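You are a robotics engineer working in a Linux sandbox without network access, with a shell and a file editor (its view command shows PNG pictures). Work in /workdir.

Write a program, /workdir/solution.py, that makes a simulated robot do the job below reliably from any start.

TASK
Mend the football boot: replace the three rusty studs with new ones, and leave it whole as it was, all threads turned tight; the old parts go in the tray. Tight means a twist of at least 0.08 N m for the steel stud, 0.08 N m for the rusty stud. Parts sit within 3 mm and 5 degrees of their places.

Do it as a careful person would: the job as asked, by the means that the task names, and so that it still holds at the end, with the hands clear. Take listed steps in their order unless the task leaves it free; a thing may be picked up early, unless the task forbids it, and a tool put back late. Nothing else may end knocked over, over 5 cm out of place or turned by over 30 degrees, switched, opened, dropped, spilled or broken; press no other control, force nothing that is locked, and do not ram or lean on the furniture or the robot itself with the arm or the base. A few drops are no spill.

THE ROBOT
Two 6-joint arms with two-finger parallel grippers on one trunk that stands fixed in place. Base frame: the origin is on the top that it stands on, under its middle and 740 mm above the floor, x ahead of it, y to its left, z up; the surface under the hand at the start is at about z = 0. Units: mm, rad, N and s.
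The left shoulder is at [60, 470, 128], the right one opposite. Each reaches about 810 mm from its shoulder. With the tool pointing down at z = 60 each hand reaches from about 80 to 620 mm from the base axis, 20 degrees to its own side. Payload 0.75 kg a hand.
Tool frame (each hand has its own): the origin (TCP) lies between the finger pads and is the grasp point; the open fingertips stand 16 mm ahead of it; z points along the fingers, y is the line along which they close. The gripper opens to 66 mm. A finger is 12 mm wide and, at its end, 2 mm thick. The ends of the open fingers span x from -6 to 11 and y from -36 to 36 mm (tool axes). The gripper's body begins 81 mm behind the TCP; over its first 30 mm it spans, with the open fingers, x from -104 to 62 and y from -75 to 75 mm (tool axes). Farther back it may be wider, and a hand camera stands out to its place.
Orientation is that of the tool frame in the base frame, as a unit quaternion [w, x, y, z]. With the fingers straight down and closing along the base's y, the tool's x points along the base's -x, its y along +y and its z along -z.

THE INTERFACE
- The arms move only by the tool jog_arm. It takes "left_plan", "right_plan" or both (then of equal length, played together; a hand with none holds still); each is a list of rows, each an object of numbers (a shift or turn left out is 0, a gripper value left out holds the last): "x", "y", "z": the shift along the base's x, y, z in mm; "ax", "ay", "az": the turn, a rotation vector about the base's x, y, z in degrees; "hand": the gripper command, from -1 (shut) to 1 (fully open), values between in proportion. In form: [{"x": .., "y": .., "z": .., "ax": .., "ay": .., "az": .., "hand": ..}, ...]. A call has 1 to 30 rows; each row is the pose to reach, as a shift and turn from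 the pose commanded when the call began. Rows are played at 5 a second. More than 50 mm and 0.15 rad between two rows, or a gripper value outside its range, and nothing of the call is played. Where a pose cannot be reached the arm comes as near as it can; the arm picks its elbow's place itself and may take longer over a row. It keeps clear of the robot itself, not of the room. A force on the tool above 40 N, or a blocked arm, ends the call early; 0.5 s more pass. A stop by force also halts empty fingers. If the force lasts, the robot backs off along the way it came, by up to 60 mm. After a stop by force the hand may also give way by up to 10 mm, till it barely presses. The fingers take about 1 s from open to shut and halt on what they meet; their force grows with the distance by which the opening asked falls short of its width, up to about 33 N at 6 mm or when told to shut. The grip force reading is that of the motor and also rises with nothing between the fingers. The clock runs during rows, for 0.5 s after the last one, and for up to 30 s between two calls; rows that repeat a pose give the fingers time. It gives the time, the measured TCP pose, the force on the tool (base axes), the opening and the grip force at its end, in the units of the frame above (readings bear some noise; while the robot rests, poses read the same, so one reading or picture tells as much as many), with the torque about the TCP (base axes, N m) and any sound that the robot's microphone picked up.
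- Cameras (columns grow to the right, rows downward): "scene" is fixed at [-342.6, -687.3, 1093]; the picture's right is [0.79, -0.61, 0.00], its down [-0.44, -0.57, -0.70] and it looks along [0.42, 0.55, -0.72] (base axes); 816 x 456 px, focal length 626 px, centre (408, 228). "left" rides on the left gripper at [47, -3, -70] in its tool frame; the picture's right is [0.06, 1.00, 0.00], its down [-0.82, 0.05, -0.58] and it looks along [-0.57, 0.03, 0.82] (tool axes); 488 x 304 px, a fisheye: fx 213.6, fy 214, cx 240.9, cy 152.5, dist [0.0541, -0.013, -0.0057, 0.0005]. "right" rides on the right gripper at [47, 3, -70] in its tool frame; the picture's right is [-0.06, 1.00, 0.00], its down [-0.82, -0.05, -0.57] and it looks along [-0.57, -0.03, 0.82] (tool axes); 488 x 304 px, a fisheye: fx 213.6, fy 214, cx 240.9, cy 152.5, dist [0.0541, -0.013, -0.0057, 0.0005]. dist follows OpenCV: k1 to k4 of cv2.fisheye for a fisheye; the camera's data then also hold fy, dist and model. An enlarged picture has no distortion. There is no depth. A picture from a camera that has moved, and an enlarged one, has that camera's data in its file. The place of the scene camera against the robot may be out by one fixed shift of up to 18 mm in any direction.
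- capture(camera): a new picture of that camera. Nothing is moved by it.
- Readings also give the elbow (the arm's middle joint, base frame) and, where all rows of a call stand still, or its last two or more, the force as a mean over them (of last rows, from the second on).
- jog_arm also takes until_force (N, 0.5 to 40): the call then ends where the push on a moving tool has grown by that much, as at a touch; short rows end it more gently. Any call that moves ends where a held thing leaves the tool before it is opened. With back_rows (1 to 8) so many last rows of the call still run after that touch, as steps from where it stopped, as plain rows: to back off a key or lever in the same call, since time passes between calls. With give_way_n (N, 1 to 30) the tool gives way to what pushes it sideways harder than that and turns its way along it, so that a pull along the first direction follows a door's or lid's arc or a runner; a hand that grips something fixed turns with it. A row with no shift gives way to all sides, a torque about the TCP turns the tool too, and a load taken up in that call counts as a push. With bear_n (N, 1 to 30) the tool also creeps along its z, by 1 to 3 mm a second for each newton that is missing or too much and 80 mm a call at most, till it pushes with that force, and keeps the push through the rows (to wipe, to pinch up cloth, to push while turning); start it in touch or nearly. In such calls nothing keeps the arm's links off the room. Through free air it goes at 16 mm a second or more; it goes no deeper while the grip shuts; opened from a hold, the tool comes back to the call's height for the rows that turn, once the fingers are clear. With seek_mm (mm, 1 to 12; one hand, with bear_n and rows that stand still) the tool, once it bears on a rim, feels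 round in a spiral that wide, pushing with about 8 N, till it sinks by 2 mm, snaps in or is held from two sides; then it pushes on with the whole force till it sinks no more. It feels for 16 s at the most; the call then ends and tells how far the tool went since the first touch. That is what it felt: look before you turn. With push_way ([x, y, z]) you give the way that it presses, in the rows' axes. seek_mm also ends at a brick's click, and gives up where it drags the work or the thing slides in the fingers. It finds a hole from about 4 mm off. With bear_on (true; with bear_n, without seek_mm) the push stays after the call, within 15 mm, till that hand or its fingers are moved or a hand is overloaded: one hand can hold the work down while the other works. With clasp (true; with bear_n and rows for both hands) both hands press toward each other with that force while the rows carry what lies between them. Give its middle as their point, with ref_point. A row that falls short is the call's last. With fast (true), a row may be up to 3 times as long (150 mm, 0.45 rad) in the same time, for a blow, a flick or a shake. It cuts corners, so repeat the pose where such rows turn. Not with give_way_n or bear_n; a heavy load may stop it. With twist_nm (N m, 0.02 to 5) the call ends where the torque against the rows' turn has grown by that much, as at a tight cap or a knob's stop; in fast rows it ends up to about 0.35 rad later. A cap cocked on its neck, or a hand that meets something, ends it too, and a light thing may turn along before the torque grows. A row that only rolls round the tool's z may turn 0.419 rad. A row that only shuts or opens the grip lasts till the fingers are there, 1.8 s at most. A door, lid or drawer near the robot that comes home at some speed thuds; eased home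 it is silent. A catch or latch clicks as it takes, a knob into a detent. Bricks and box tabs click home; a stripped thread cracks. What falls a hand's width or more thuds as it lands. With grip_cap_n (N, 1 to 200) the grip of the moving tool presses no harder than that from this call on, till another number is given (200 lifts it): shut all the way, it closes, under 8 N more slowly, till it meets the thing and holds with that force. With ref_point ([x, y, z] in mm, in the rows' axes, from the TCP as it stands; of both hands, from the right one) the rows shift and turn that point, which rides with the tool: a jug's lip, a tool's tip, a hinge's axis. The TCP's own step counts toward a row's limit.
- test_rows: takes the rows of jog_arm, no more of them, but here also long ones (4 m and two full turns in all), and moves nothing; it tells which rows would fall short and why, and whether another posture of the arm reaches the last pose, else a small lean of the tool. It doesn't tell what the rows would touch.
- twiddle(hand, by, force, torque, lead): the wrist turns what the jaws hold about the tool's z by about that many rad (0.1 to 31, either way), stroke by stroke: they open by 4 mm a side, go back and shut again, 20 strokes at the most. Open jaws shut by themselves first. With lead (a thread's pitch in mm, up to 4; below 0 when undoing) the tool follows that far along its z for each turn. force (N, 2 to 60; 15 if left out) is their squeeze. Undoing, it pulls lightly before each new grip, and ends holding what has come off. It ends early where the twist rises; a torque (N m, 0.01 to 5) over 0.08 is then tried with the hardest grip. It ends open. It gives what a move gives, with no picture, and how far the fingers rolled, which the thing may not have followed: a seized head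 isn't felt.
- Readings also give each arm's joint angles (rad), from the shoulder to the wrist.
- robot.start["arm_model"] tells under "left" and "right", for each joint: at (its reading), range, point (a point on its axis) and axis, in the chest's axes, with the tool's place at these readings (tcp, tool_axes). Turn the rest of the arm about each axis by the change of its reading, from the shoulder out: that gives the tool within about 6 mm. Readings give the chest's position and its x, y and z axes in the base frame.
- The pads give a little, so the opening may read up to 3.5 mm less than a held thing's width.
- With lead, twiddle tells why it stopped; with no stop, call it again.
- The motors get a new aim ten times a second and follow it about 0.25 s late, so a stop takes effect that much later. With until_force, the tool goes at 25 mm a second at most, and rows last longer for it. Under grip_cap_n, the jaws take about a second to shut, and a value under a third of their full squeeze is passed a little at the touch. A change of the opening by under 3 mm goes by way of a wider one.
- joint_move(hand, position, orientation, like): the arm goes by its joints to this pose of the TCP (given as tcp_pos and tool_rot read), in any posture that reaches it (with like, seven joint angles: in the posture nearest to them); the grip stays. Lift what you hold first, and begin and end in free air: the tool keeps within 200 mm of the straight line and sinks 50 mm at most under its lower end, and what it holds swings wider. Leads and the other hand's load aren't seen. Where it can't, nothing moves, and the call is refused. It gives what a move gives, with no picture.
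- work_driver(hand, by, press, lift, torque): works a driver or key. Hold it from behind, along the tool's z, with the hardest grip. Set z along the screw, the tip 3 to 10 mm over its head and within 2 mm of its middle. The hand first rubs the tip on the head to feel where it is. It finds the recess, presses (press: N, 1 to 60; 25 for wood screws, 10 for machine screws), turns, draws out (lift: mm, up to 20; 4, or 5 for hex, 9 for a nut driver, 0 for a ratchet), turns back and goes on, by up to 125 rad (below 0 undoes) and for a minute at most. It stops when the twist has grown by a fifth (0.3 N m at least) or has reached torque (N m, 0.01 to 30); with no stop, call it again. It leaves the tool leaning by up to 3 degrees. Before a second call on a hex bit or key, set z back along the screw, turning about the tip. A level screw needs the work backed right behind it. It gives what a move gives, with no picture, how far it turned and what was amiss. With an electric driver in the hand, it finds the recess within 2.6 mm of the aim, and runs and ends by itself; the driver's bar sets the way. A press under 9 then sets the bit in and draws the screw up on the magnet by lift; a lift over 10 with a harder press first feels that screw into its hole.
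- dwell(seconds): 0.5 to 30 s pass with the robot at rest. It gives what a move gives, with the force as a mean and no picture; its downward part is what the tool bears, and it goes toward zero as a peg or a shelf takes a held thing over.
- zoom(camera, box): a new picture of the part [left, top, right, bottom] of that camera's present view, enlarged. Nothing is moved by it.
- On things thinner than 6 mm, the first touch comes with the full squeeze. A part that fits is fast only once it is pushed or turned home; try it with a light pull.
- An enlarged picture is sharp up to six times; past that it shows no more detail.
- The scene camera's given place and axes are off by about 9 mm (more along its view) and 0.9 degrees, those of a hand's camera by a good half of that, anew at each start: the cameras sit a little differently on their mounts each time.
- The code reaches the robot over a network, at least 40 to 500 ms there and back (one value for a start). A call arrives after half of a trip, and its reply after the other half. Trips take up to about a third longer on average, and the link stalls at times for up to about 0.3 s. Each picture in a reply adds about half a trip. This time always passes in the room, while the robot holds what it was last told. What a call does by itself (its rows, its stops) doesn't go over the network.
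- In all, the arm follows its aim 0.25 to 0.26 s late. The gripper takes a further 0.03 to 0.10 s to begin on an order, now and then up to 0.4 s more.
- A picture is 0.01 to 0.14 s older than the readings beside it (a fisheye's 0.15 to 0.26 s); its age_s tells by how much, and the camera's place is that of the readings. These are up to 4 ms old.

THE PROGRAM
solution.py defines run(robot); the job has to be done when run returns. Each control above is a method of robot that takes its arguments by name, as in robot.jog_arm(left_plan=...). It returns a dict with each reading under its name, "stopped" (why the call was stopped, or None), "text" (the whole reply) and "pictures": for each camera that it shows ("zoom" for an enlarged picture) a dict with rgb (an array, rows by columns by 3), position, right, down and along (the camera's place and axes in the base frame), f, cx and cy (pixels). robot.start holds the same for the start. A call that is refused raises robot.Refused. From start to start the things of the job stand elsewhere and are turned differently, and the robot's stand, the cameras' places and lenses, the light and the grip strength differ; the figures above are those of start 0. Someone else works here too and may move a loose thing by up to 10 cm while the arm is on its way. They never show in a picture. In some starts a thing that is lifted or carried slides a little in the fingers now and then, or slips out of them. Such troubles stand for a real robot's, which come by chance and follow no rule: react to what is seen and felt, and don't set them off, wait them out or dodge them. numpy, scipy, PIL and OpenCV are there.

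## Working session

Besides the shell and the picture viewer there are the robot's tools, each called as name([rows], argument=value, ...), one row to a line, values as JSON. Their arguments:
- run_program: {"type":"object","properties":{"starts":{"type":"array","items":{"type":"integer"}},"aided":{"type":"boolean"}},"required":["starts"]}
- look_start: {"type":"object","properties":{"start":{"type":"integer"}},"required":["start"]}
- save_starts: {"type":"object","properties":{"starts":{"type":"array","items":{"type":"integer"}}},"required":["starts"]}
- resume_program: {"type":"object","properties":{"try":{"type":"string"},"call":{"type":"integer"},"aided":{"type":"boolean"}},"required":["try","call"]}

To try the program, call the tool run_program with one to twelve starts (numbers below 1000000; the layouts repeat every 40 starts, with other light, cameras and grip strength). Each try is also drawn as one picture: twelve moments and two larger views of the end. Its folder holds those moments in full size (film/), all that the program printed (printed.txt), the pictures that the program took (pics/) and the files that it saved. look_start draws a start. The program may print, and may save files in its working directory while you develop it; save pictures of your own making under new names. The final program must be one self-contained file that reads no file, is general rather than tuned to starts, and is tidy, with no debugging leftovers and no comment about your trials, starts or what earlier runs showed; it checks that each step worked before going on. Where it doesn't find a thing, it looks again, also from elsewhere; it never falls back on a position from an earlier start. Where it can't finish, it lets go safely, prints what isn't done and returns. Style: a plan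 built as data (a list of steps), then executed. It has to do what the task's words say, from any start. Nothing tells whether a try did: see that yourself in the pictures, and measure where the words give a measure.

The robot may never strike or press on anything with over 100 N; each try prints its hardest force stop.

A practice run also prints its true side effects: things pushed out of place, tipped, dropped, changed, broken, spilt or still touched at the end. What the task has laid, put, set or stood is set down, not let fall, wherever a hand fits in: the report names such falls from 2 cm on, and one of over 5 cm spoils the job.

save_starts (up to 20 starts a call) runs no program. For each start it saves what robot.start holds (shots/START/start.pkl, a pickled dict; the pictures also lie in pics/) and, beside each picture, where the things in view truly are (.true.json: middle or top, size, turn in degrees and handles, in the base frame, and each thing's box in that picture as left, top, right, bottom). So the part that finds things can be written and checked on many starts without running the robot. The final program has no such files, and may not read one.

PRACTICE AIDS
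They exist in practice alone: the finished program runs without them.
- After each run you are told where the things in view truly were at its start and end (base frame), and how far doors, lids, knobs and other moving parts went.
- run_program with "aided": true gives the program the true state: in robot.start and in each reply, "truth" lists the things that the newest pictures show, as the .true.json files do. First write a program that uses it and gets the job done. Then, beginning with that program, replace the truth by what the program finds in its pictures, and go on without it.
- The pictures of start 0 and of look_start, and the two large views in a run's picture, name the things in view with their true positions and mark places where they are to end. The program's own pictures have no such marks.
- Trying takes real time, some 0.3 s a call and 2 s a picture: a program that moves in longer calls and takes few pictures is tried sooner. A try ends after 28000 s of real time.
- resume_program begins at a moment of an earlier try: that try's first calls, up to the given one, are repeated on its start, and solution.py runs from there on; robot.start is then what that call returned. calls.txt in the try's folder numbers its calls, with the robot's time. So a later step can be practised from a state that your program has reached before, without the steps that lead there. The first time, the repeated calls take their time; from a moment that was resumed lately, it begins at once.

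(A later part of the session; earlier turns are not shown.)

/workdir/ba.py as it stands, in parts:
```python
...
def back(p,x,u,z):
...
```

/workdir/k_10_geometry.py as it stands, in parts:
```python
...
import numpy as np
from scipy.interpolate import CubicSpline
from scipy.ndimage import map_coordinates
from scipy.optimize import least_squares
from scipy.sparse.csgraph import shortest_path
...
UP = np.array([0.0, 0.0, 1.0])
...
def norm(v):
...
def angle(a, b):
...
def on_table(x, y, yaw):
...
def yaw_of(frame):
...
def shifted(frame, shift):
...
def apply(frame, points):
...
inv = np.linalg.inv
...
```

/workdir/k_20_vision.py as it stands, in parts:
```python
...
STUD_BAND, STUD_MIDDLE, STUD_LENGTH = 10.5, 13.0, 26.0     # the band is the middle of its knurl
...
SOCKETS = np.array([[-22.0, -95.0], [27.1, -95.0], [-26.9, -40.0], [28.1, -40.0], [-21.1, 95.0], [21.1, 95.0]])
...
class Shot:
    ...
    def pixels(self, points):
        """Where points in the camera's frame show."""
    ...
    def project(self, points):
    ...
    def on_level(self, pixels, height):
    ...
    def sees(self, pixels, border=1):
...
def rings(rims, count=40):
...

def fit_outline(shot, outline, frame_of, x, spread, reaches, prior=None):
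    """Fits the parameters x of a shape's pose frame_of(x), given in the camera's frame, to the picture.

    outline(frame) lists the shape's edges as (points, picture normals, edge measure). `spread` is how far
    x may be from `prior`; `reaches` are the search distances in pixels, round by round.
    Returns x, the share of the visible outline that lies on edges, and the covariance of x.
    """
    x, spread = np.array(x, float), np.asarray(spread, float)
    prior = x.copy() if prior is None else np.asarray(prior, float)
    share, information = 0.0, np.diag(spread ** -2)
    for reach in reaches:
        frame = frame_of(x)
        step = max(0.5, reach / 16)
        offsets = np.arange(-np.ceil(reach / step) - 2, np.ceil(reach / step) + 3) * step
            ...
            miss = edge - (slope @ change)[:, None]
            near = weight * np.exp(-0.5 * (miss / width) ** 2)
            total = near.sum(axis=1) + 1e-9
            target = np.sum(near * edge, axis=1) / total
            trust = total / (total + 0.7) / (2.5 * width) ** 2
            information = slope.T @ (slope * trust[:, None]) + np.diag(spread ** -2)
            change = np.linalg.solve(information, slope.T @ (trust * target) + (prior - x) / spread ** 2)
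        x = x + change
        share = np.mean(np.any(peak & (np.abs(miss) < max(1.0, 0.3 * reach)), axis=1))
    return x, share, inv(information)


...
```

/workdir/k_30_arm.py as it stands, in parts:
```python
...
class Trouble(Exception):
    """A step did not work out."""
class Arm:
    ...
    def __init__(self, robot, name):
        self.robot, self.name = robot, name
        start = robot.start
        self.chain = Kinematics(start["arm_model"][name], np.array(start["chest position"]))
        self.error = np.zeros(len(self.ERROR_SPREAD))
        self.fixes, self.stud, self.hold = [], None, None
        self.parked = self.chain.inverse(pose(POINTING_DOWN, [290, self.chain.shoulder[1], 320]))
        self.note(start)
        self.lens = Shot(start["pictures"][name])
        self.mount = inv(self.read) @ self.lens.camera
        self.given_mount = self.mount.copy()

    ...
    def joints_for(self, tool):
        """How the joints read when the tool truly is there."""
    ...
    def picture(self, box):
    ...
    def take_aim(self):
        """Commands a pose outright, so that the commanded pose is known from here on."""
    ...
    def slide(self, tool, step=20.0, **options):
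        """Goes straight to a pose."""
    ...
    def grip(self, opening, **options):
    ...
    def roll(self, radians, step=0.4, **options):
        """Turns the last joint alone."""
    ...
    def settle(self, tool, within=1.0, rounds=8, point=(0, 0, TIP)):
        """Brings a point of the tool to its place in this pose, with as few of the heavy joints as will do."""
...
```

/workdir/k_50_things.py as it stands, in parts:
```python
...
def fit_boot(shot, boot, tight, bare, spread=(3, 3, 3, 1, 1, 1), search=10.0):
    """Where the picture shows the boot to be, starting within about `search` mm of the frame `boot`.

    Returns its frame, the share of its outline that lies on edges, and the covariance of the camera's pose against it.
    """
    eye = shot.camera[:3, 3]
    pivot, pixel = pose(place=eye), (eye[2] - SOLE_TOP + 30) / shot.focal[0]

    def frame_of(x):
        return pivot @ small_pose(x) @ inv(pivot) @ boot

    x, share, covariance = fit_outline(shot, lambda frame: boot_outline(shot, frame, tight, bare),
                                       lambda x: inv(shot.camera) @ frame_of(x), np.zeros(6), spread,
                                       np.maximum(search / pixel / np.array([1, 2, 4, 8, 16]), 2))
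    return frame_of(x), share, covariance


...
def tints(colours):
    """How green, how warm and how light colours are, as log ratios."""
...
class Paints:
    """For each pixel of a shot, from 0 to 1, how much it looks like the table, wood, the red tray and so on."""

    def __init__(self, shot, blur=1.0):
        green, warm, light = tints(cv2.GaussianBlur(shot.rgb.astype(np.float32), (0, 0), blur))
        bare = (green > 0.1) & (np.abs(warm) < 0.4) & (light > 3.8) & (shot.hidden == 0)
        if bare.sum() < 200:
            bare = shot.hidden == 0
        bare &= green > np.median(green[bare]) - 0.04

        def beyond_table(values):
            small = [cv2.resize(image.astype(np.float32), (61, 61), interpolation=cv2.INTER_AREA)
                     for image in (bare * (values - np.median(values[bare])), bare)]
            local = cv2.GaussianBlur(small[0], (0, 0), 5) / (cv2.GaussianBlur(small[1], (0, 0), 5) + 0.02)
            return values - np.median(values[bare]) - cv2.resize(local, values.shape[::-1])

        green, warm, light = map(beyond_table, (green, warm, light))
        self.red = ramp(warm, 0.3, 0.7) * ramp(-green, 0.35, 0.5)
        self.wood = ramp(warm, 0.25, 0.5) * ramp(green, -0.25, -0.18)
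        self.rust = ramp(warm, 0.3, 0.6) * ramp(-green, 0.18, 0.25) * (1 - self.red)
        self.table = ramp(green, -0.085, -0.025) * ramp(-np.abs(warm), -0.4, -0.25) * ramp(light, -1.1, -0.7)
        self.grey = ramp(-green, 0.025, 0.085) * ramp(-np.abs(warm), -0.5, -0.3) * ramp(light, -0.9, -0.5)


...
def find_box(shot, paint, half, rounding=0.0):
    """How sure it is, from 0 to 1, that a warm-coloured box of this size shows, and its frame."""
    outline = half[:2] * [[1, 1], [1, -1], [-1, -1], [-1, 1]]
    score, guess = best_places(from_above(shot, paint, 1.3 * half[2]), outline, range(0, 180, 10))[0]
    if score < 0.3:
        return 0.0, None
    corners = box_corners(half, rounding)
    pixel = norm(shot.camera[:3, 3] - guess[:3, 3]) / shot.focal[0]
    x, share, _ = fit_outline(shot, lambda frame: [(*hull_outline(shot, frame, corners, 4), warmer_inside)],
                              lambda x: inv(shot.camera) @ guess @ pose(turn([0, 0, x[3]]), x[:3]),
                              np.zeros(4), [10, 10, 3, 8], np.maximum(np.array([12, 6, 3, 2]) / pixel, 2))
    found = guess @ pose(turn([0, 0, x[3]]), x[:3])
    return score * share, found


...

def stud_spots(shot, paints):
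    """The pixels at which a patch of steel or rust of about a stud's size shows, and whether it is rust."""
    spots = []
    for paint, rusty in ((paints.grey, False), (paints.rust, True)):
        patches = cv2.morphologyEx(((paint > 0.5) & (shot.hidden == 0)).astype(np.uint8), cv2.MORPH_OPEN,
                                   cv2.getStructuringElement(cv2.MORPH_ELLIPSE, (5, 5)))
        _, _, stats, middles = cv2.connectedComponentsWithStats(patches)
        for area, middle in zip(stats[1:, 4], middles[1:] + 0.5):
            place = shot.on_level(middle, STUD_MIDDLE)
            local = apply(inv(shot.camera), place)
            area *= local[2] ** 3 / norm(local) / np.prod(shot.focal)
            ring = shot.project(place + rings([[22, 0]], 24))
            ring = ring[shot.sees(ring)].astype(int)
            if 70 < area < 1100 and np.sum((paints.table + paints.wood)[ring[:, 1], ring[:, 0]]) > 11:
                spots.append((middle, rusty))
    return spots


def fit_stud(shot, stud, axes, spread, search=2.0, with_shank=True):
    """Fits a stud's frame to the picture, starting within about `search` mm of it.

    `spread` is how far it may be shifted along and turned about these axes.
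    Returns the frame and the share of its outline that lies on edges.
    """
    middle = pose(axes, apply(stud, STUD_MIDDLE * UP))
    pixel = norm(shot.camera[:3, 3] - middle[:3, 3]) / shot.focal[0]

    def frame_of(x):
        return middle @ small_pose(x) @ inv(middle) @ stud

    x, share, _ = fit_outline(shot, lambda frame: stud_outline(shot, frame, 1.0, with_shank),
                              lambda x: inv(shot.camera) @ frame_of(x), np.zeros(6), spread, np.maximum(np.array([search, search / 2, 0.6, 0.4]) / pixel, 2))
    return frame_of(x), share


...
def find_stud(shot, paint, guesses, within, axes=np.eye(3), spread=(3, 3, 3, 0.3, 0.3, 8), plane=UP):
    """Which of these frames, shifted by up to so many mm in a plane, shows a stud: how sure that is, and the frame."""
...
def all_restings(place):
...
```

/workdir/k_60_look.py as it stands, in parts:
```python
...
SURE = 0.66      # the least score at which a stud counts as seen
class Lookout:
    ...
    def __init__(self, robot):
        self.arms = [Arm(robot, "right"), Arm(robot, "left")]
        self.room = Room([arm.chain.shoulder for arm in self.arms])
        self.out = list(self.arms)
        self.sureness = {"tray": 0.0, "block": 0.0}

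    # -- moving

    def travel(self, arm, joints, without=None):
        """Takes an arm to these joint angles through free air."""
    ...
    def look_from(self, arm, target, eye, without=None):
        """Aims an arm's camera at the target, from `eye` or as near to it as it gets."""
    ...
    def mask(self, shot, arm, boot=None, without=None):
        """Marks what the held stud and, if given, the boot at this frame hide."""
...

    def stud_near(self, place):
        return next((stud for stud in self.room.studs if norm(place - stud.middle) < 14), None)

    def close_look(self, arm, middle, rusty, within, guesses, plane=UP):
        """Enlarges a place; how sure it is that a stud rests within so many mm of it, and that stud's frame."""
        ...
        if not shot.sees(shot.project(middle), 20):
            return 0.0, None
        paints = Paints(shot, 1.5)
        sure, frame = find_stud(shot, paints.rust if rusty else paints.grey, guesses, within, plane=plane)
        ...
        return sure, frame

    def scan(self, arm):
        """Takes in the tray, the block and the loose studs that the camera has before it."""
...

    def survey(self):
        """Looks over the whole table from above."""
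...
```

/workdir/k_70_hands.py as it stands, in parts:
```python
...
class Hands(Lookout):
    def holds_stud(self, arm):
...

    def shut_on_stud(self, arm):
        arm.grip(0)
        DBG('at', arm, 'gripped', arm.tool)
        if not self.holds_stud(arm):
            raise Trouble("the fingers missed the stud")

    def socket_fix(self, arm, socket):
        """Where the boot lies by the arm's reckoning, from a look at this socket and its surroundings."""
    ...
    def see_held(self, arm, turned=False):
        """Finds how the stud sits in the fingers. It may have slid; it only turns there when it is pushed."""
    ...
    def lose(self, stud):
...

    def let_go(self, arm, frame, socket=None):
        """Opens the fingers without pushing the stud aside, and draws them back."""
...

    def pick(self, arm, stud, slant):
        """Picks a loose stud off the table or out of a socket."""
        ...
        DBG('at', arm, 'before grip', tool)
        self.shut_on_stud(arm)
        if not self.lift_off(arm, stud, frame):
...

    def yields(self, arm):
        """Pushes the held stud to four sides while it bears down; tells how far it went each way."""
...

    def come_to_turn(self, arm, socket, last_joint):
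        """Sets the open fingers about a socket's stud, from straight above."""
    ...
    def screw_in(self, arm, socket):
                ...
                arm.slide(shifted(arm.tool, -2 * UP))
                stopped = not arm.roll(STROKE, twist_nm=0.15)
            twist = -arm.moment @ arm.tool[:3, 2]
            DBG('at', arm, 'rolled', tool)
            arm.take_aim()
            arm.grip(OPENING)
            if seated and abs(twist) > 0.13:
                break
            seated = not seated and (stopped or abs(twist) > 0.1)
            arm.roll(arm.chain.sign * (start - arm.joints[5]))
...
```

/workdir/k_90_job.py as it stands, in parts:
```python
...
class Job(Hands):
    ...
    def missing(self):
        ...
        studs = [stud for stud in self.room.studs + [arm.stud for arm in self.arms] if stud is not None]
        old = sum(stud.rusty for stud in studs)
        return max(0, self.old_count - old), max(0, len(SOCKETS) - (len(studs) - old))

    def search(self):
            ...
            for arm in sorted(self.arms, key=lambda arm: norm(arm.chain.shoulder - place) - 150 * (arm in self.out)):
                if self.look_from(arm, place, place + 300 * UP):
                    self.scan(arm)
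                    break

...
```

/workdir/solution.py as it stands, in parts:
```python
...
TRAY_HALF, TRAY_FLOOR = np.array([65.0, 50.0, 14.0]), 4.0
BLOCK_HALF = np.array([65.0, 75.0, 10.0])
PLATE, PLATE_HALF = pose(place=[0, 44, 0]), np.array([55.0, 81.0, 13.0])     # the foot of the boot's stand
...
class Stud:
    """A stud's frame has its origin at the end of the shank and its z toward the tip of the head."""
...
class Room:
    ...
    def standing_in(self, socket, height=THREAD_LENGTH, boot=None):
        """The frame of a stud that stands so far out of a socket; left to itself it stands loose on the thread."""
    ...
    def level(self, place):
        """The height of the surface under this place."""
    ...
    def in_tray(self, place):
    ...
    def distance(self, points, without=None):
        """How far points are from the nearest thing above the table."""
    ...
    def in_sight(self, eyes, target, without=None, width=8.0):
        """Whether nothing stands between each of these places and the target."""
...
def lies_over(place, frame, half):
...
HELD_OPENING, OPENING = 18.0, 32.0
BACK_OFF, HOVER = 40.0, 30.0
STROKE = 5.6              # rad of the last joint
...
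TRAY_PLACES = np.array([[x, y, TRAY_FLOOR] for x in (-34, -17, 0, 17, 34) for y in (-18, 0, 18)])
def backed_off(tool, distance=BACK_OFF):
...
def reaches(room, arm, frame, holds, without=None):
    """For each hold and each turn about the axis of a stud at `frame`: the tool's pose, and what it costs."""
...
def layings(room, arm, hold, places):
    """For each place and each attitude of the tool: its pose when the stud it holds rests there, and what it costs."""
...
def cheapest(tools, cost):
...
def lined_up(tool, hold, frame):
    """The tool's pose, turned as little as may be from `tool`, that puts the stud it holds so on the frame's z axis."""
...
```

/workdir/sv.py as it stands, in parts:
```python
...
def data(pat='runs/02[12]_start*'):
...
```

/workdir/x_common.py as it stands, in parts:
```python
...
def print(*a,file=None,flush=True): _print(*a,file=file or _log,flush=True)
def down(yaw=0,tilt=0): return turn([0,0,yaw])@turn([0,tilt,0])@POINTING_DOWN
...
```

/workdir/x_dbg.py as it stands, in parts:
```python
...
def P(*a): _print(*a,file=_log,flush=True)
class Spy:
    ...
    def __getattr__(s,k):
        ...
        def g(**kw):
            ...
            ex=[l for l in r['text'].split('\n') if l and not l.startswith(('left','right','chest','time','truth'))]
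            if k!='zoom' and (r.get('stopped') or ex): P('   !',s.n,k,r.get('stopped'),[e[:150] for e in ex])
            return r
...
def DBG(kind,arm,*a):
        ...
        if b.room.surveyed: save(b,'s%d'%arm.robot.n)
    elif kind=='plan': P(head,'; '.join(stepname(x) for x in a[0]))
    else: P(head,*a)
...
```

```bash
cd /workdir; grep -v -e ' fix ' runs/027_start0/log.txt | sed 's/  */ /g; s/q7 [^ ]* w [^ ]* //; s/Mz [^ ]* //; s/^[0-9]* t[0-9]* r //; s/\[(.s., //' | awk '/wiggle/{printf "   %s", substr($0,11,index($0,"F")-11) substr($0,length($0)-32,21);next}{print}' | cut -c1-260 | grep -v "^held"; grep held runs/027_start0/log.txt | cut -c18-110 | sed 's/  */ /g' | awk '{print $2,$8,$9,$10,$11,$12,$13,$14,$15}' | tr '\n' '|'
```

```text
OFFSET (0, 0)
at pressed [-0.1 0.5 0.4] F [-0.1 -1.9 7.7] [211.0, 110.0, 169.0], -17.0, 1)]
   [-0.1 0.1 0.1] [211.0, 110.0, 169.0]   [-0.1 0.2 0. ] [211.0, 110.0, 169.0]   [-0.2 -0.8 -0.2] [211.0, 110.0, 169.0]   [-0.2 -0.9 -0.1] [211.0, 109.0, 169.0]   [ 0. 0.1 -0.3] [211.0, 110.0, 169.0]yield [0.2 1. 0.3]
at relaxed [-0.1 0.6 0.1] F [0.4 0.7 1.4] [211.0, 110.0, 169.0], -17.0, 1)]
OFFSET (1.5, 0)
at pressed [-1.6 0.1 0.3] F [-1. -2.7 2.1] [211.0, 110.0, 169.0], -19.0, 0)]
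   [-0.1 0.1 -0. ] [211.0, 110.0, 169.0]   [-0. 0.1 0. ] [211.0, 110.0, 169.0]   [ 0. -0. 0.] [211.0, 110.0, 169.0]   [ 0.1 -0. -0. ] [211.0, 110.0, 169.0]   [ 0.2 0.4 -0. ] [211.0, 110.0, 169.0]yield [0.3 0.4 0.1]
at relaxed [-1.3 0.4 0.3] F [-0.4 -1.4 -1.1] [211.0, 110.0, 169.0], -19.0, 1)]
OFFSET (0, 2.5)
at pressed [-0.1 -1.3 -0.3] F [-1.4 -6. 6.7] [211.0, 110.0, 169.0], -20.0, 0)]
   [-0. 0.1 -0. ] [211.0, 110.0, 169.0]   [-0.2 0.1 0. ] [211.0, 110.0, 169.0]   [-0. 0.1 0. ] [211.0, 110.0, 169.0]   [0.1 0.1 0. ] [211.0, 110.0, 169.0]   [ 0. 0.2 -0.1] [211.0, 110.0, 169.0]yield [0.3 0.1 0.1]
at relaxed [-0.1 -1.3 -0.4] F [ 0.1 -0.6 3.1] [211.0, 110.0, 169.0], -20.0, 0)]
OFFSET (3.5, 0)
at pressed [-3.3 -0.7 0.6] F [-0.3 0.1 4. ] [211.0, 110.0, 169.0], -20.0, 0)]
   [-0. 0.1 -0. ] [211.0, 110.0, 169.0]   [-0.1 0.1 0. ] [211.0, 110.0, 169.0]   [ 0. -0. 0.1] [211.0, 110.0, 169.0]   [0.1 0. 0.1] [211.0, 110.0, 169.0]   [-0.1 0.1 0. ] [211.0, 110.0, 169.0]yield [0.2 0.1 0.1]
at relaxed [-3.3 -0.6 0.6] F [0.1 1.2 0.9] [211.0, 110.0, 169.0], -19.0, 0)]
OFFSET (0, -4)
at pressed [0.6 2.2 0.6] F [0.7 1.2 8.2] [211.0, 110.0, 169.0], -19.0, 0)]
   [-0.1 0.2 -0. ] [211.0, 110.0, 169.0]   [-0.1 0.2 -0. ] [211.0, 110.0, 169.0]   [ 0. 0.1 -0.1] [211.0, 110.0, 169.0]   [-0. 0.1 -0. ] [211.0, 110.0, 169.0]   [-0. 0.2 -0.1] [211.0, 110.0, 169.0]yield [0.1 0.1 0.1]
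at relaxed [0.5 2.4 0.6] F [-0.3 -1.5 -0.6] [211.0, 110.0, 169.0], -18.0, 0)]
OFFSET (-5, 0)
at pressed [-0. 1.5 1.1] F [1. 0.4 3.3] [206.0, 111.0, 170.0], -18.0, 0)]
   [1.2 2.3 0.2] [207.0, 114.0, 170.0]   [1.9 4.5 0. ] [208.0, 116.0, 170.0]   [-1.1 0.9 0. ] [205.0, 112.0, 170.0]   [-1.3 -3.1 0.1] [205.0, 109.0, 170.0]   [ 4.5 -1.4 -1.1] [211.0, 110.0, 169.0]yield [5.8 7.6 1.2]
at relaxed [ 4.6 -0. -0. ] F [-0.4 -0.5 4.3] [211.0, 110.0, 169.0], -17.0, 0)]
OFFSET (4, 4)
at pressed [0.6 1.1 1.7] F [1.5 2.5 6. ] [215.0, 116.0, 170.0], -17.0, 1)]
   [1.8 2.1 0. ] [217.0, 118.0, 170.0]   [ 3.1 4.8 -1.9] [219.0, 121.0, 168.0]   [ 3.2 3.6 -4.4] [218.0, 120.0, 165.0]   [ 7.5 -4. -1.9] 223.0, 112.0, 168.0],   [ 5.6 -0.3 -2.2] 221.0, 116.0, 168.0],yield [4.4 8.8 2.5]
at relaxed [ 6.5 1.3 -0.1] F [2.2 2.9 0.7] [221.0, 116.0, 168.0], -17.0, 14)]
OFFSET (0, 7)
at pressed [ 1.1 -0.1 1.1] F [2.6 7.3 2.8] [212.0, 117.0, 170.0], -18.0, 1)]
   [ 0.6 1.3 -0.2] [212.0, 118.0, 170.0]   [ 1.5 4.2 -0. ] [213.0, 121.0, 170.0]   [-0. 1.3 0.1] [212.0, 118.0, 170.0]   [-1.3 -2.2 0. ] [211.0, 115.0, 170.0]   [ 2.4 0.4 -0. ] [214.0, 117.0, 170.0]yield [3.7 6.5 0.1]
at relaxed [3.6 0.4 1. ] F [-0.3 -2.9 -0.6] [214.0, 117.0, 170.0], -18.0, 1)]
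OFFSET (0, 0)
at pressed [-0.4 -0.3 0.6] F [ 0. -2.3 11.4] [211.0, 110.0, 169.0], -17.0, 0)]
   [0.1 0.1 0.1] [211.0, 110.0, 169.0]   [0.1 0. 0.1] [211.0, 110.0, 169.0]   [ 0.1 -0. 0. ] [211.0, 110.0, 169.0]   [0.2 0. 0. ] [211.0, 110.0, 169.0]   [0.1 0.1 0.1] [211.0, 110.0, 169.0]yield [0.2 0.3 0.1]
at relaxed [-0.3 -0.3 0.7] F [-1.7 -3.4 -6.4] [211.0, 110.0, 169.0], -17.0, 0)]
[211.5 band [ 3.2 -0.1 11.3] slant -37.2 side|[214.5 [ 3.2 -0.1 11.4] slant -37.2 side -0.9|[215.7 [ 3. -0.1 10.7] slant -37.2 side -0.9|[216. [ 3. -0.1 10.9] slant -37.1 side -0.9|[215.3 [ 2.8 -0.1 11.2] slant -37.1 side -0.9|0.68 band [ 2.8 -0.1 11.2] slant -37.0 side|0.73 band [ 1.7 -0. 10.6] slant -37.0 side|0.72 band [ 1.7 -0.1 10.8] slant -36.9 side|0.67 band [ 1.6 -0.1 11.2] slant -36.9 side|0.67 band [ 1.6 -0.1 11.1] slant -36.8 side|0.65 band [ 2.8 -0.1 12.5] slant -36.8 side|0.67 band [ 2.8 -0.1 12.6] slant -36.7 side|0.66 1.1 band [ 2.6 0. 12.8] slant -36.7|0.69 0.3 band [ 2.7 0.1 12.5] slant -36.7|0.44 band [ 2.9 -0.5 14.3] slant -36.7 side|0.73 15.3 band [ 3.7 -0.3 14. ] slant|0.70 band [ 3.8 -0.3 14. ] slant -21.9|0.69 band [ 3.8 -0.2 13.9] slant -21.9 side|0.69 0.4 band [ 3.8 -0.2 13.9] slant -21.9|
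```

```bash
cd /workdir && python3 - <<'E'
s=open('k_20_vision.py').read()
s=s.replace("def fit_outline(shot, outline, frame_of, x, spread, reaches, prior=None):","def fit_outline(shot, outline, frame_of, x, spread, reaches, prior=None, within=1.0):")
s=s.replace("Returns x, the share of the visible outline that lies on edges, and the covariance of x.","Returns x, the share of the visible outline that lies `within` so many pixels of edges, and the covariance of x.")
s=s.replace("np.abs(miss) < max(1.0, 0.3 * reach)","np.abs(miss) < within")
open('k_20_vision.py','w').write(s)

s=open('k_50_things.py').read()
s=s.replace("np.maximum(np.array([search, search / 2, 0.6, 0.4]) / pixel, 2))","\n                              np.maximum(np.array([search, search / 2, 0.7, 0.6]) / pixel, 2), within=max(1.0, 0.3 / pixel))")
s=s.replace("np.zeros(6), spread, \n","np.zeros(6), spread,\n")
s=s.replace("np.maximum(np.array([12, 6, 3, 2]) / pixel, 2))","np.maximum(np.array([12, 6, 3, 2]) / pixel, 2),\n                              within=max(1.0, 0.8 / pixel))")
i=s.index("    def __init__(self, shot, blur=1.0):");j=s.index("        self.red = ")
s=s[:i]+'''    def __init__(self, shot, table_tint, blur=1.0):
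        """The table's tint as this camera last saw it, if it did, serves where too little of the table shows."""
        green, warm, light = tint = tints(cv2.GaussianBlur(shot.rgb.astype(np.float32), (0, 0), blur))
        bare = (green > 0.1) & (np.abs(warm) < 0.4) & (light > 3.8) & (shot.hidden == 0)
        if table_tint is None and bare.sum() < 200:
            bare = shot.hidden == 0
        if table_tint is None or bare.mean() > 0.15:
            bare &= green > np.median(green[bare]) - 0.04
            table_tint = [np.median(values[bare]) for values in tint]
        else:
            bare &= False

        def beyond_table(values):
            small = [cv2.resize(image.astype(np.float32), (61, 61), interpolation=cv2.INTER_AREA)
                     for image in (bare * values, bare)]
            local = cv2.GaussianBlur(small[0], (0, 0), 5) / (cv2.GaussianBlur(small[1], (0, 0), 5) + 0.02)
            return values - cv2.resize(local, values.shape[::-1])

        green, warm, light = (beyond_table(values - usual) for values, usual in zip(tint, table_tint))
        self.table_tint = table_tint
'''+s[j:]
i=s.index("def stud_spots");j=s.index("def fit_stud")
s=s[:i]+'''def stud_spots(shot, paints):
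    """The pixels at which a patch of steel or rust of about a stud's size shows, and whether it is rust."""
    spots = []
    for paint, rusty in ((paints.grey, False), (paints.rust, True)):
        patches = cv2.morphologyEx(((paint > 0.5) & (shot.hidden == 0)).astype(np.uint8), cv2.MORPH_OPEN,
                                   cv2.getStructuringElement(cv2.MORPH_ELLIPSE, (5, 5)))
        _, labels, stats, middles = cv2.connectedComponentsWithStats(patches)
        for label, middle in enumerate(middles[1:] + 0.5, 1):
            local = apply(inv(shot.camera), shot.on_level(middle, STUD_MIDDLE))
            area = stats[label, 4] * local[2] ** 3 / norm(local) / np.prod(shot.focal)
            if not 70 < area < 1400:
                continue
            parts = [middle]
            if area > 520:     # perhaps several studs that touch
                parts += list(kmeans(np.argwhere(labels == label)[:, ::-1] + 0.5, 2 + int(area > 850), 3, seed=0)[0])
            for part in parts:
                ring = shot.project(shot.on_level(part, STUD_MIDDLE) + rings([[22, 0]], 24))
                ring = ring[shot.sees(ring)].astype(int)
                if np.sum((paints.table + paints.wood + paints.red)[ring[:, 1], ring[:, 0]]) > 11:
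                    spots.append((part, rusty))
    return spots


'''+s[j:]
open('k_50_things.py','w').write(s)
s=open('k_10_geometry.py').read()
s=s.replace("from scipy.interpolate","from scipy.cluster.vq import kmeans\nfrom scipy.interpolate").replace("from scipy.ndimage import map_coordinates\n","")
open('k_10_geometry.py','w').write(s)
s=open('k_30_arm.py').read()
s=s.replace("self.fixes, self.stud, self.hold = [], None, None","self.fixes, self.stud, self.hold, self.table_tint = [], None, None, None")
open('k_30_arm.py','w').write(s)

s=open('k_60_look.py').read()
s=s.replace("Paints(shot, 1.5)","Paints(shot, arm.table_tint, 1.5)")
s=s.replace('''        self.sureness = {"tray": 0.0, "block": 0.0}
''','''        self.sureness = {"tray": 0.0, "block": 0.0}
        self.seen_in_tray = 0
''')
s=s.replace('''    def stud_near(self, place):
        return next((stud for stud in self.room.studs if norm(place - stud.middle) < 14), None)
''','''    def stud_near(self, place, within):
        near = [stud for stud in self.room.studs if norm(place - stud.middle) < within]
        return min(near, key=lambda stud: norm(place - stud.middle), default=None)
''')
i=s.index("    def scan(self");j=s.index("    def survey")
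s=s[:i]+'''    def wide_look(self, arm):
        shot = self.mask(arm.picture([114, 0, 374, 260]), arm, self.room.boot)
        paints = Paints(shot, arm.table_tint)
        arm.table_tint = paints.table_tint
        DBG('wide', arm, shot, self.room)
        return shot, paints

    def scan(self, arm):
        """Takes in the tray, the block and the loose studs that the camera has before it."""
        room = self.room
        shot, paints = self.wide_look(arm)
        for name, paint, half, rounding in (("tray", paints.red, TRAY_HALF, 12), ("block", paints.wood, BLOCK_HALF, 0)):
            sure, frame = find_box(shot, paint, half, rounding)
            DBG('box', arm, name, '%.2f' % sure, frame is not None and frame[:3, 3])
            if sure > np.clip(self.sureness[name], 0.25, 0.55):
                self.sureness[name] = sure
                setattr(room, name, on_table(*frame[:2, 3], yaw_of(frame)))
                if name == "tray":
                    room.studs = [stud for stud in room.studs if not stud.in_tray]
        self.note_studs(arm, shot, paints)
        self.seen_in_tray = max(self.seen_in_tray, sum(stud.in_tray and stud.rusty for stud in room.studs))
        return shot, paints

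    def note_studs(self, arm, shot, paints):
        """Looks closely wherever a stud seems to have come or gone."""
        room, eye, spots = self.room, shot.camera[:3, 3], []
        for pixel, rusty in stud_spots(shot, paints):
            place = shot.on_level(pixel, STUD_MIDDLE + room.level(shot.on_level(pixel, 25)))
            if angle(eye - place, UP) < 40 and not lies_over(place, room.boot @ PLATE, PLATE_HALF):
                spots.append((place, rusty))
        for stud in [stud for stud in room.studs if stud.socket is None]:
            in_view = shot.sees(shot.project(stud.middle + rings([[18, 0]], 8)), 8).all() and angle(eye - stud.middle, UP) < 30
            if in_view and room.in_sight(eye[None], stud.middle, stud)[0]:
                if all(norm(place - stud.middle) > 14 for place, _ in spots):
                    spots.append((stud.middle, stud.rusty))
                    room.studs.remove(stud)
        for place, rusty in spots:
            if self.stud_near(place, 9) is None:
                sure, frame = self.close_look(arm, place, rusty, 8, all_restings(np.r_[place[:2], room.level(place)]))
                if sure > SURE:
                    stud = self.stud_near(apply(frame, STUD_MIDDLE * UP), 15.5)
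                    if stud is None:
                        stud = Stud(frame, rusty)
                        room.studs.append(stud)
                    stud.frame, stud.in_tray = frame, room.in_tray(place)

    def look_down_at(self, arm, place, height):
        """Scans the table around a place, if the arm gets a view of it."""
        place = place * [1, 1, 0]
        there = self.look_from(arm, place + 40 * UP, place + height * UP)
        if there:
            self.scan(arm)
        return there

    def tray_is_there(self, arm):
        """Whether what shows of the tray's place is red, and what shows of its surroundings is not."""
        shot, paints = self.wide_look(arm)
        flat = np.stack(np.meshgrid(*[np.linspace(-1.6, 1.6, 33)] * 2), axis=-1).reshape(-1, 2)
        local = apply(inv(shot.camera) @ self.room.tray, np.c_[flat * TRAY_HALF[:2], np.full(len(flat), 2 * TRAY_HALF[2])])
        at = shot.pixels(local)
        shown = shot.sees(at) & (local[:, 2] > 0)
        column, row = at[shown].astype(int).T
        red, extent = (paints.red + paints.rust)[row, column] > 0.5, np.abs(flat[shown]).max(axis=1)
        wrong = np.sum(~red[extent < 0.75]) + np.sum(red[extent > 1.3])
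        DBG('traycheck', arm, np.sum(extent < 0.75), np.sum(~red[extent < 0.75]), np.sum(extent > 1.3), np.sum(red[extent > 1.3]))
        return wrong < 8

'''+s[j:]
open('k_60_look.py','w').write(s)

s=open('k_70_hands.py').read()
s=s.replace("Paints(shot, 1.5)","Paints(shot, arm.table_tint, 1.5)")
s=s.replace('''    def shut_on_stud(self, arm):
        arm.grip(0)
        DBG('at', arm, 'gripped', arm.tool)
        if not self.holds_stud(arm):
''','''    def shut_on(self, arm, stud):
        arm.grip(0)
        if not self.holds_stud(arm):
            DBG('at', arm, 'gripped', arm.tool)
            if arm.opening < 15.0:
                self.lose(stud)
''').replace("self.shut_on_stud(arm)","self.shut_on(arm, stud)")
i=s.index("    def let_go");j=s.index("    def pick")
s=s[:i]+'''    def let_go(self, arm):
        """Opens the fingers without pushing the stud aside, and draws them back."""
        arm.take_aim()
        arm.grip(OPENING)
        arm.stud = arm.hold = None
        DBG('at', arm, 'released', arm.tool)
        arm.slide(backed_off(arm.tool), 10)

'''+s[j:]
i=s.index("    def yields");j=s.index("    def come_to_turn")
s=s[:i]+'''    def stands_fast(self, arm):
        """Whether the held stud stays put when it is pushed down and to three sides."""
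        middle, places = arm.tool, []
        for push in rings([[4, -3]], 3):
            arm.slide(shifted(middle, push))
            places.append((arm.tool @ arm.hold)[:3, 3])
            if norm(np.ptp(places, axis=0)) > 1.8:
                break
        DBG('yield', arm, np.ptp(places, axis=0))
        return norm(np.ptp(places, axis=0)) <= 1.8

    def put_in(self, arm, socket):
        """Stands the held stud in a socket, on the start of its thread."""
        room, stud = self.room, arm.stud
        tool = cheapest(*reaches(room, arm, room.standing_in(socket), arm.hold[None]))
        self.travel(arm, arm.joints_for(shifted(tool, HOVER * UP)))
        for attempt in range(5):
            for height in (14, 4):
                self.see_held(arm, attempt > 0 and height > 4)
                place = room.standing_in(socket, boot=self.socket_fix(arm, socket))
                tool = lined_up(arm.tool, arm.hold, shifted(place, height * UP))
                arm.slide(tool, 10)
            arm.settle(tool, 1.0, 4, arm.hold[:3, 3])
            DBG('at', arm, 'above', tool)
            arm.slide(shifted(tool, -7 * UP), 3)
            DBG('at', arm, 'pressed', shifted(tool, -4 * UP))
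            fast = self.stands_fast(arm)
            off = apply(inv(place), (arm.tool @ arm.hold)[:3, 3])
            DBG('off', arm, off)
            if fast and norm(off[:2]) < 4 and self.holds_stud(arm):
                stud.frame, stud.socket = room.standing_in(socket), socket
                room.studs.append(stud)
                return self.let_go(arm)
            arm.take_aim()
            arm.slide(shifted(arm.tool, HOVER * UP), 10)
        raise Trouble("the stud does not find the hole")

    def come_to_lay(self, arm, places):
        """Carries the held stud to just above the best of these places; returns the tool's pose with the stud down."""
        self.see_held(arm)
        tool = cheapest(*layings(self.room, arm, arm.hold, places))
        self.travel(arm, arm.joints_for(shifted(tool, HOVER * UP)))
        return tool

    def set_down(self, arm, tool):
        """Lowers the held stud till it touches, lets go and looks where it has come to rest."""
        arm.slide(shifted(tool, 10 * UP), 10)
        for _ in range(3):
            arm.slide(shifted(tool, -8 * UP), 3, until_force=4)
            DBG('at', arm, 'laid', tool)
            if arm.tool[2, 3] < tool[2, 3] + 6:
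                break
        self.last_seen = (arm.tool @ arm.hold)[:3, 3]
        self.let_go(arm)
        self.look_down_at(arm, self.last_seen, 260)

    def lay_in_tray(self, arm):
        room, before = self.room, self.seen_in_tray
        self.look_down_at(arm, room.tray[:3, 3], 330)
        tool = self.come_to_lay(arm, apply(room.tray, TRAY_PLACES))
        if not self.tray_is_there(arm):
            self.last_seen, room.tray, self.sureness["tray"] = room.tray[:3, 3], None, 0.0
            raise Trouble("the tray is not where it was")
        self.set_down(arm, tool)
        if self.seen_in_tray <= before:
            raise Trouble("the stud does not show in the tray")

    def lay_aside(self, arm):
        """Sets the held stud down on an open part of the table, to be gripped anew."""
        places = np.array([[x, -arm.chain.sign * y, 0] for x in range(120, 421, 50) for y in range(0, 401, 50)], float)
        self.set_down(arm, self.come_to_lay(arm, places[self.room.distance(places + STUD_MIDDLE * UP) > 45]))

'''+s[j:]
s=s.replace("arm.roll(STROKE, twist_nm=0.15)","arm.roll(STROKE, twist_nm=0.15)")
s=s.replace("            DBG('at', arm, 'rolled', tool)\n","            DBG('rolled', arm, tool, twist)\n")
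s=s.replace("if seated and abs(twist) > 0.13:","if seated and twist > 0.13:").replace("(stopped or abs(twist) > 0.1)","(stopped or twist > 0.12)")
open('k_70_hands.py','w').write(s)

s=open('k_90_job.py').read()
s=s.replace('''        old = sum(stud.rusty for stud in studs)
        return max(0, self.old_count - old), max(0, len(SOCKETS) - (len(studs) - old))''','''        old = self.seen_in_tray + sum(stud.rusty and not stud.in_tray for stud in studs)
        return max(0, self.old_count - old), max(0, len(SOCKETS) - sum(not stud.rusty for stud in studs))''')
s=s.replace('''                if self.look_from(arm, place, place + 300 * UP):
                    self.scan(arm)
                    break''','''                if self.look_down_at(arm, place, 330):
                    break''')
open('k_90_job.py','w').write(s)
s=open('x_dbg.py').read()
s=s.replace("    elif kind=='plan'","    elif kind=='rolled':\n        if abs(a[1])>.09 or abs(arm.joints[5])<2.7: DBG('at',arm,'rolled',a[0])\n    elif kind=='plan'")
s=s.replace("if k!='zoom' and (r.get('stopped') or ex): P('   !',s.n,k,r.get('stopped'),[e[:150] for e in ex])","ex=[e[:150] for e in ex if e!=r.get('stopped')];st=r.get('stopped') or ''\n            if k!='zoom' and (ex or st and 'as was asked' not in st and 'amount asked' not in st): P('   !',s.n,k,st[:170],ex)")
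open('x_dbg.py','w').write(s)
E
python3 build.py x_dbg.py x_5.py; python3 -m pyflakes solution.py 2>&1 | head; python3 - <<'E'
# offline check of studs + tray on the survey shots
import sys;sys.path.insert(0,'/workdir')
from sv import *
D=data();tr=[];fa=[]
for s,d in list(D.items())[:6]:
    for sh,truth in d['near'][:6]:
        pa=Paints(sh,None,1.5);c=sh.on_level(sh.size/2,13)
        sure,F=find_stud(sh,pa.grey,all_restings(c*[1,1,0]),12);tr.append(round(float(sure),2))
print(tr)
E
```

```text
python3.13: No module named pyflakes
[0.1, 0.79, 0.38, 0.52, 0.43, 0.77, 0.48, 0.37, 0.39, 0.95, 0.92, 0.97, 0.17, 0.89, 0.96, 0.4, 0.96, 0.9, 0.24, 0.42, 0.58, 0.96, 0.81, 0.99, 0.87, 0.18, 0.45, 0.95, 0.96, 0.3, 0.42, 0.95, 0.93, 0.96, 0.93, 0.96]
```

run_program(starts=[1,2,13,19,22,31], aided=true)

```text
start 1: the program ran to its end; ended at 789 s after 446 calls; force stops 3, the hardest at 50 N; side effects: stud is still touched; picture: runs/028_start1/film.png
truly, at the start (base frame, mm): steel stud middle [219.0, 60.0, 164.0], turned -90.0 degrees; steel stud middle [165.0, -383.0, 10.0], turned 77.0 degrees; steel stud middle [224.0, -223.0, 13.0], turned 12.0 degrees; steel stud middle [268.0, -75.0, 164.0], turned -90.0 degrees; steel stud middle [218.0, -130.0, 164.0], turned -90.0 degrees; steel stud middle [125.0, -188.0, 13.0], turned 91.0 degrees; rusty stud middle [261.0, 60.0, 164.0], turned -90.0 degrees; rusty stud middle [213.0, -75.0, 164.0], turned -90.0 degrees; rusty stud middle [267.0, -130.0, 164.0], turned -90.0 degrees; scrap tray top [221.0, 183.0, 4.0], turned 6.0 degrees; leaflet middle [465.0, -217.0, 133.0], turned -88.0 degrees; tray middle [221.0, 183.0, 14.0], turned 6.0 degrees
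truly, at the end (base frame, mm): steel stud middle [219.0, 60.0, 164.0], turned -90.0 degrees; steel stud middle [165.0, -383.0, 10.0], turned 77.0 degrees; steel stud middle [258.0, 58.0, 200.0], turned -62.0 degrees; steel stud middle [268.0, -75.0, 164.0], turned -90.0 degrees; steel stud middle [267.0, -130.0, 164.0], turned -61.0 degrees; rusty stud middle [222.0, 182.0, 17.0], turned -26.0 degrees; rusty stud middle [173.0, 190.0, 13.0], turned 94.0 degrees; rusty stud middle [268.0, 192.0, 14.0], turned -80.0 degrees; scrap tray top [221.0, 183.0, 4.0], turned 6.0 degrees; tray middle [221.0, 183.0, 14.0], turned 6.0 degrees; leaflet middle [465.0, -217.0, 133.0], turned -88.0 degrees
  r = _umath_linalg.det(a, signature=signature)
CRASH

start 2: the program ran to its end; ended at 933 s after 592 calls; force stops 0; side effects: none; picture: runs/028_start2/film.png
truly, at the start (base frame, mm): steel stud middle [219.0, 110.0, 164.0], turned -90.0 degrees; steel stud middle [183.0, -385.0, 13.0], turned 41.0 degrees; steel stud middle [122.0, -163.0, 13.0], turned -22.0 degrees; steel stud middle [268.0, -25.0, 164.0], turned -90.0 degrees; steel stud middle [218.0, -80.0, 164.0], turned -90.0 degrees; steel stud middle [132.0, -79.0, 13.0], turned 132.0 degrees; rusty stud middle [261.0, 110.0, 164.0], turned -90.0 degrees; rusty stud middle [213.0, -25.0, 164.0], turned -90.0 degrees; rusty stud middle [267.0, -80.0, 164.0], turned -90.0 degrees; scrap tray top [246.0, 287.0, 4.0], turned -97.0 degrees; tray middle [246.0, 287.0, 14.0], turned -97.0 degrees; leaflet middle [462.0, -327.0, 133.0], turned -106.0 degrees
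truly, at the end (base frame, mm): steel stud middle [219.0, 110.0, 164.0], turned -90.0 degrees; steel stud middle [213.0, -25.0, 164.0], turned -22.0 degrees; steel stud middle [267.0, -80.0, 164.0], turned 164.0 degrees; steel stud middle [268.0, -25.0, 164.0], turned -90.0 degrees; steel stud middle [218.0, -80.0, 164.0], turned -90.0 degrees; steel stud middle [261.0, 110.0, 164.0], turned -98.0 degrees; rusty stud middle [218.0, 305.0, 14.0], turned -129.0 degrees; rusty stud middle [277.0, 307.0, 14.0], turned 145.0 degrees; rusty stud middle [252.0, 334.0, 16.0], turned -31.0 degrees; scrap tray top [247.0, 286.0, 4.0], turned -97.0 degrees; leaflet middle [462.0, -327.0, 133.0], turned -106.0 degrees; tray middle [247.0, 286.0, 14.0], turned -97.0 degrees
Trouble: the stud does not show in the tray
Trouble: the fingers missed the stud
Trouble: the fingers missed the stud

start 13: the program ran to its end; ended at 1231 s after 844 calls; force stops 0; side effects: none; picture: runs/028_start13/film.png
truly, at the start (base frame, mm): steel stud middle [219.0, 60.0, 164.0], turned -90.0 degrees; steel stud middle [306.0, 62.0, 13.0], turned -128.0 degrees; steel stud middle [184.0, -218.0, 13.0], turned -60.0 degrees; steel stud middle [268.0, -75.0, 164.0], turned -90.0 degrees; steel stud middle [218.0, -130.0, 164.0], turned -90.0 degrees; steel stud middle [139.0, -359.0, 13.0], turned 115.0 degrees; rusty stud middle [261.0, 60.0, 164.0], turned -90.0 degrees; rusty stud middle [213.0, -75.0, 164.0], turned -90.0 degrees; rusty stud middle [267.0, -130.0, 164.0], turned -90.0 degrees; scrap tray top [173.0, 245.0, 4.0], turned -112.0 degrees; leaflet middle [461.0, -205.0, 133.0], turned -73.0 degrees; tray middle [173.0, 245.0, 14.0], turned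 -112.0 degrees
truly, at the end (base frame, mm): steel stud middle [219.0, 60.0, 164.0], turned -90.0 degrees; steel stud middle [306.0, 62.0, 13.0], turned -128.0 degrees; steel stud middle [267.0, -130.0, 164.0], turned -164.0 degrees; steel stud middle [268.0, -75.0, 164.0], turned -90.0 degrees; steel stud middle [218.0, -130.0, 164.0], turned -90.0 degrees; steel stud middle [139.0, -359.0, 13.0], turned 115.0 degrees; rusty stud middle [178.0, 262.0, 17.0], turned -88.0 degrees; rusty stud middle [143.0, 252.0, 14.0], turned 110.0 degrees; rusty stud middle [177.0, 228.0, 15.0], turned 4.0 degrees; scrap tray top [173.0, 244.0, 4.0], turned -112.0 degrees; leaflet middle [461.0, -205.0, 133.0], turned -73.0 degrees; tray middle [173.0, 244.0, 14.0], turned -112.0 degrees
Trouble: the fingers missed the stud
Trouble: the fingers missed the stud
Trouble: the fingers missed the stud
Trouble: the fingers missed the stud
Trouble: the fingers missed the stud
Trouble: the fingers missed the stud
Trouble: the fingers missed the stud
Trouble: the fingers missed the stud
Trouble: the fingers missed the stud
Trouble: the fingers missed the stud
Trouble: the fingers missed the stud
Trouble: the fingers missed the stud
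Trouble: the fingers missed the stud
Trouble: the fingers missed the stud
Trouble: the fingers missed the stud
Trouble: the fingers missed the stud
Trouble: the fingers missed the stud
Trouble: the fingers missed the stud
Trouble: the fingers missed the stud
Trouble: the fingers missed the stud
Trouble: the fingers missed the stud
Trouble: the fingers missed the stud
Trouble: the fingers missed the stud
Trouble: the fingers missed the stud
Trouble: the fingers missed the stud

start 19: the program ran to its end; ended at 828 s after 533 calls; force stops 0; side effects: none; picture: runs/028_start19/film.png
truly, at the start (base frame, mm): steel stud middle [169.0, 160.0, 164.0], turned -90.0 degrees; steel stud middle [237.0, -124.0, 13.0], turned -180.0 degrees; steel stud middle [94.0, -301.0, 13.0], turned -96.0 degrees; steel stud middle [218.0, 25.0, 164.0], turned -90.0 degrees; steel stud middle [168.0, -30.0, 164.0], turned -90.0 degrees; steel stud middle [225.0, -318.0, 13.0], turned 61.0 degrees; rusty stud middle [211.0, 160.0, 164.0], turned -90.0 degrees; rusty stud middle [163.0, 25.0, 164.0], turned -90.0 degrees; rusty stud middle [217.0, -30.0, 164.0], turned -90.0 degrees; scrap tray top [258.0, 370.0, 4.0], turned -79.0 degrees; tray middle [258.0, 370.0, 14.0], turned -79.0 degrees; leaflet middle [452.0, -108.0, 133.0], turned -80.0 degrees
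truly, at the end (base frame, mm): steel stud middle [169.0, 160.0, 164.0], turned -90.0 degrees; steel stud middle [163.0, 25.0, 164.0], turned -114.0 degrees; steel stud middle [211.0, 160.0, 164.0], turned 69.0 degrees; steel stud middle [218.0, 25.0, 164.0], turned -90.0 degrees; steel stud middle [168.0, -30.0, 164.0], turned -90.0 degrees; steel stud middle [217.0, -30.0, 164.0], turned -94.0 degrees; rusty stud middle [263.0, 338.0, 17.0], turned 178.0 degrees; rusty stud middle [252.0, 404.0, 17.0], turned 2.0 degrees; rusty stud middle [259.0, 371.0, 17.0], turned 96.0 degrees; scrap tray top [258.0, 370.0, 4.0], turned -79.0 degrees; tray middle [258.0, 370.0, 14.0], turned -79.0 degrees

start 22: the program ran to its end; ended at 954 s after 554 calls; force stops 0; side effects: none; picture: runs/028_start22/film.png
truly, at the start (base frame, mm): steel stud middle [219.0, 160.0, 164.0], turned -90.0 degrees; steel stud middle [172.0, 97.0, 10.0], turned 176.0 degrees; steel stud middle [125.0, 53.0, 13.0], turned -131.0 degrees; steel stud middle [268.0, 25.0, 164.0], turned -90.0 degrees; steel stud middle [218.0, -30.0, 164.0], turned -90.0 degrees; steel stud middle [304.0, -39.0, 13.0], turned 47.0 degrees; rusty stud middle [261.0, 160.0, 164.0], turned -90.0 degrees; rusty stud middle [213.0, 25.0, 164.0], turned -90.0 degrees; rusty stud middle [267.0, -30.0, 164.0], turned -90.0 degrees; scrap tray top [146.0, 273.0, 4.0], turned -113.0 degrees; tray middle [146.0, 273.0, 14.0], turned -113.0 degrees; leaflet middle [506.0, -251.0, 133.0], turned -83.0 degrees
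truly, at the end (base frame, mm): steel stud middle [219.0, 160.0, 164.0], turned -90.0 degrees; steel stud middle [261.0, 160.0, 164.0], turned 24.0 degrees; steel stud middle [267.0, -30.0, 164.0], turned 5.0 degrees; steel stud middle [268.0, 25.0, 164.0], turned -90.0 degrees; steel stud middle [218.0, -30.0, 164.0], turned -90.0 degrees; steel stud middle [213.0, 25.0, 164.0], turned 28.0 degrees; rusty stud middle [160.0, 304.0, 17.0], turned -53.0 degrees; rusty stud middle [131.0, 280.0, 17.0], turned 52.0 degrees; rusty stud middle [164.0, 264.0, 14.0], turned -113.0 degrees; scrap tray top [146.0, 273.0, 4.0], turned -113.0 degrees; leaflet middle [506.0, -251.0, 133.0], turned -83.0 degrees; tray middle [146.0, 273.0, 14.0], turned -113.0 degrees
Trouble: there is no room for the hand

start 31: the program ran to its end; ended at 856 s after 490 calls; force stops 0; side effects: none; picture: runs/028_start31/film.png
truly, at the start (base frame, mm): steel stud middle [219.0, 160.0, 164.0], turned -90.0 degrees; steel stud middle [143.0, -116.0, 13.0], turned -62.0 degrees; steel stud middle [295.0, -110.0, 9.0], turned -178.0 degrees; steel stud middle [268.0, 25.0, 164.0], turned -90.0 degrees; steel stud middle [218.0, -30.0, 164.0], turned -90.0 degrees; steel stud middle [345.0, 6.0, 13.0], turned 35.0 degrees; rusty stud middle [261.0, 160.0, 164.0], turned -90.0 degrees; rusty stud middle [213.0, 25.0, 164.0], turned -90.0 degrees; rusty stud middle [267.0, -30.0, 164.0], turned -90.0 degrees; scrap tray top [355.0, 321.0, 4.0], turned -68.0 degrees; tray middle [355.0, 321.0, 14.0], turned -68.0 degrees
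truly, at the end (base frame, mm): steel stud middle [219.0, 160.0, 164.0], turned -90.0 degrees; steel stud middle [213.0, 25.0, 164.0], turned 109.0 degrees; steel stud middle [267.0, -30.0, 164.0], turned -155.0 degrees; steel stud middle [268.0, 25.0, 164.0], turned -90.0 degrees; steel stud middle [218.0, -30.0, 164.0], turned -90.0 degrees; steel stud middle [353.0, 99.0, 10.0], turned -2.0 degrees; rusty stud middle [367.0, 291.0, 17.0], turned 172.0 degrees; rusty stud middle [355.0, 322.0, 17.0], turned 112.0 degrees; rusty stud middle [343.0, 352.0, 17.0], turned -125.0 degrees; scrap tray top [355.0, 321.0, 4.0], turned -68.0 degrees; tray middle [355.0, 321.0, 14.0], turned -68.0 degrees
Trouble: a stud is not where it was
```

```bash
cd /workdir; cat > lg.sh <<'E'
#!/bin/bash
# lg.sh run from to [filter-out]
awk -v a=$2 -v b=$3 '{n=($1=="=====")?$2:($1=="!")?$2:$1; if(n+0==n) cur=n; if(cur>=a&&cur<=b) print}' runs/$1/log.txt | grep -v -e "box block" -e "box tray 0.00" ${4:+-e "$4"} | sed 's/  */ /g; s/\] \[[0-9]*\.[0-9]*, .*\]$/]/; s/\.0\([],)]\)/\1/g; s/q7 [^ ]* //' | cut -c1-${W:-175}
E
chmod +x lg.sh; ./lg.sh 028_start1 380 500 | tail -42
```

```text
 ! 443 joint_move ['stops so far: 3, the hardest at 50 N']
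 ! 444 jog_arm ['stops so far: 3, the hardest at 50 N']
445 t788 r held #91 0.74 [254. 57.6 201.3] tilt 9.8 band [ 3.6 1.2 21.2] slant -11.5 side 0.8 [('s', [258, 58, 200], -62, 8)]
446 t788 r fix #92 0.96 [-0.1 -0.1 0.5 0. -0. -0.1]
Traceback (most recent call last):
 File "solution.py", line 1920, in run
 b=Job(robot);b.work()
 ~~~~~~^^
 File "solution.py", line 1825, in work
 self.carry_on()
 ~~~~~~~~~~~~~^^
 File "solution.py", line 1835, in carry_on
 self.execute(plan)
 ~~~~~~~~~~~~^^^^^^
 File "solution.py", line 1790, in execute
 getattr(self, verb)(*arguments)
 ~~~~~~~~~~~~~~~~~~~^^^^^^^^^^^^
 File "solution.py", line 1560, in put_in
 arm.slide(tool, 10)
 ~~~~~~~~~^^^^^^^^^^
 File "solution.py", line 598, in slide
 return self.follow(self.joints_for(poses), **options)
 ~~~~~~~~~~~^^^^^^^^^^^^^^^^^^^^^^^^^^^^^^^^^^^
 File "solution.py", line 590, in follow
 return self.command([self.chain.forward(q + self.lead(q, way)) for q, way in zip(path, ways)], **options)
 ~~~~~~~~~~~~^^^^^^^^^^^^^^^^^^^^^^^^^^^^^^^^^^^^^^^^^^^^^^^^^^^^^^^^^^^^^^^^^^^^^^^^^^^^^^^^^^^^^^
 File "solution.py", line 576, in command
 gap = pose_gap(start, end)
 File "solution.py", line 78, in pose_gap
 turn_of(b[..., :3, :3] @ np.swapaxes(a[..., :3, :3], -1, -2))], axis=-1)
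 ~~~~~~~^^^^^^^^^^^^^^^^^^^^^^^^^^^^^^^^^^^^^^^^^^^^^^^^^^^^^^
 File "solution.py", line 36, in turn_of
 return np.degrees(Rotation.from_matrix(matrix).as_rotvec())
 ~~~~~~~~~~~~~~~~~~~~^^^^^^^^
 File "scipy/spatial/transform/_rotation.pyx", line 1159, in scipy.spatial.transform._rotation.Rotation.from_matrix
numpy.linalg.LinAlgError: SVD did not converge
```

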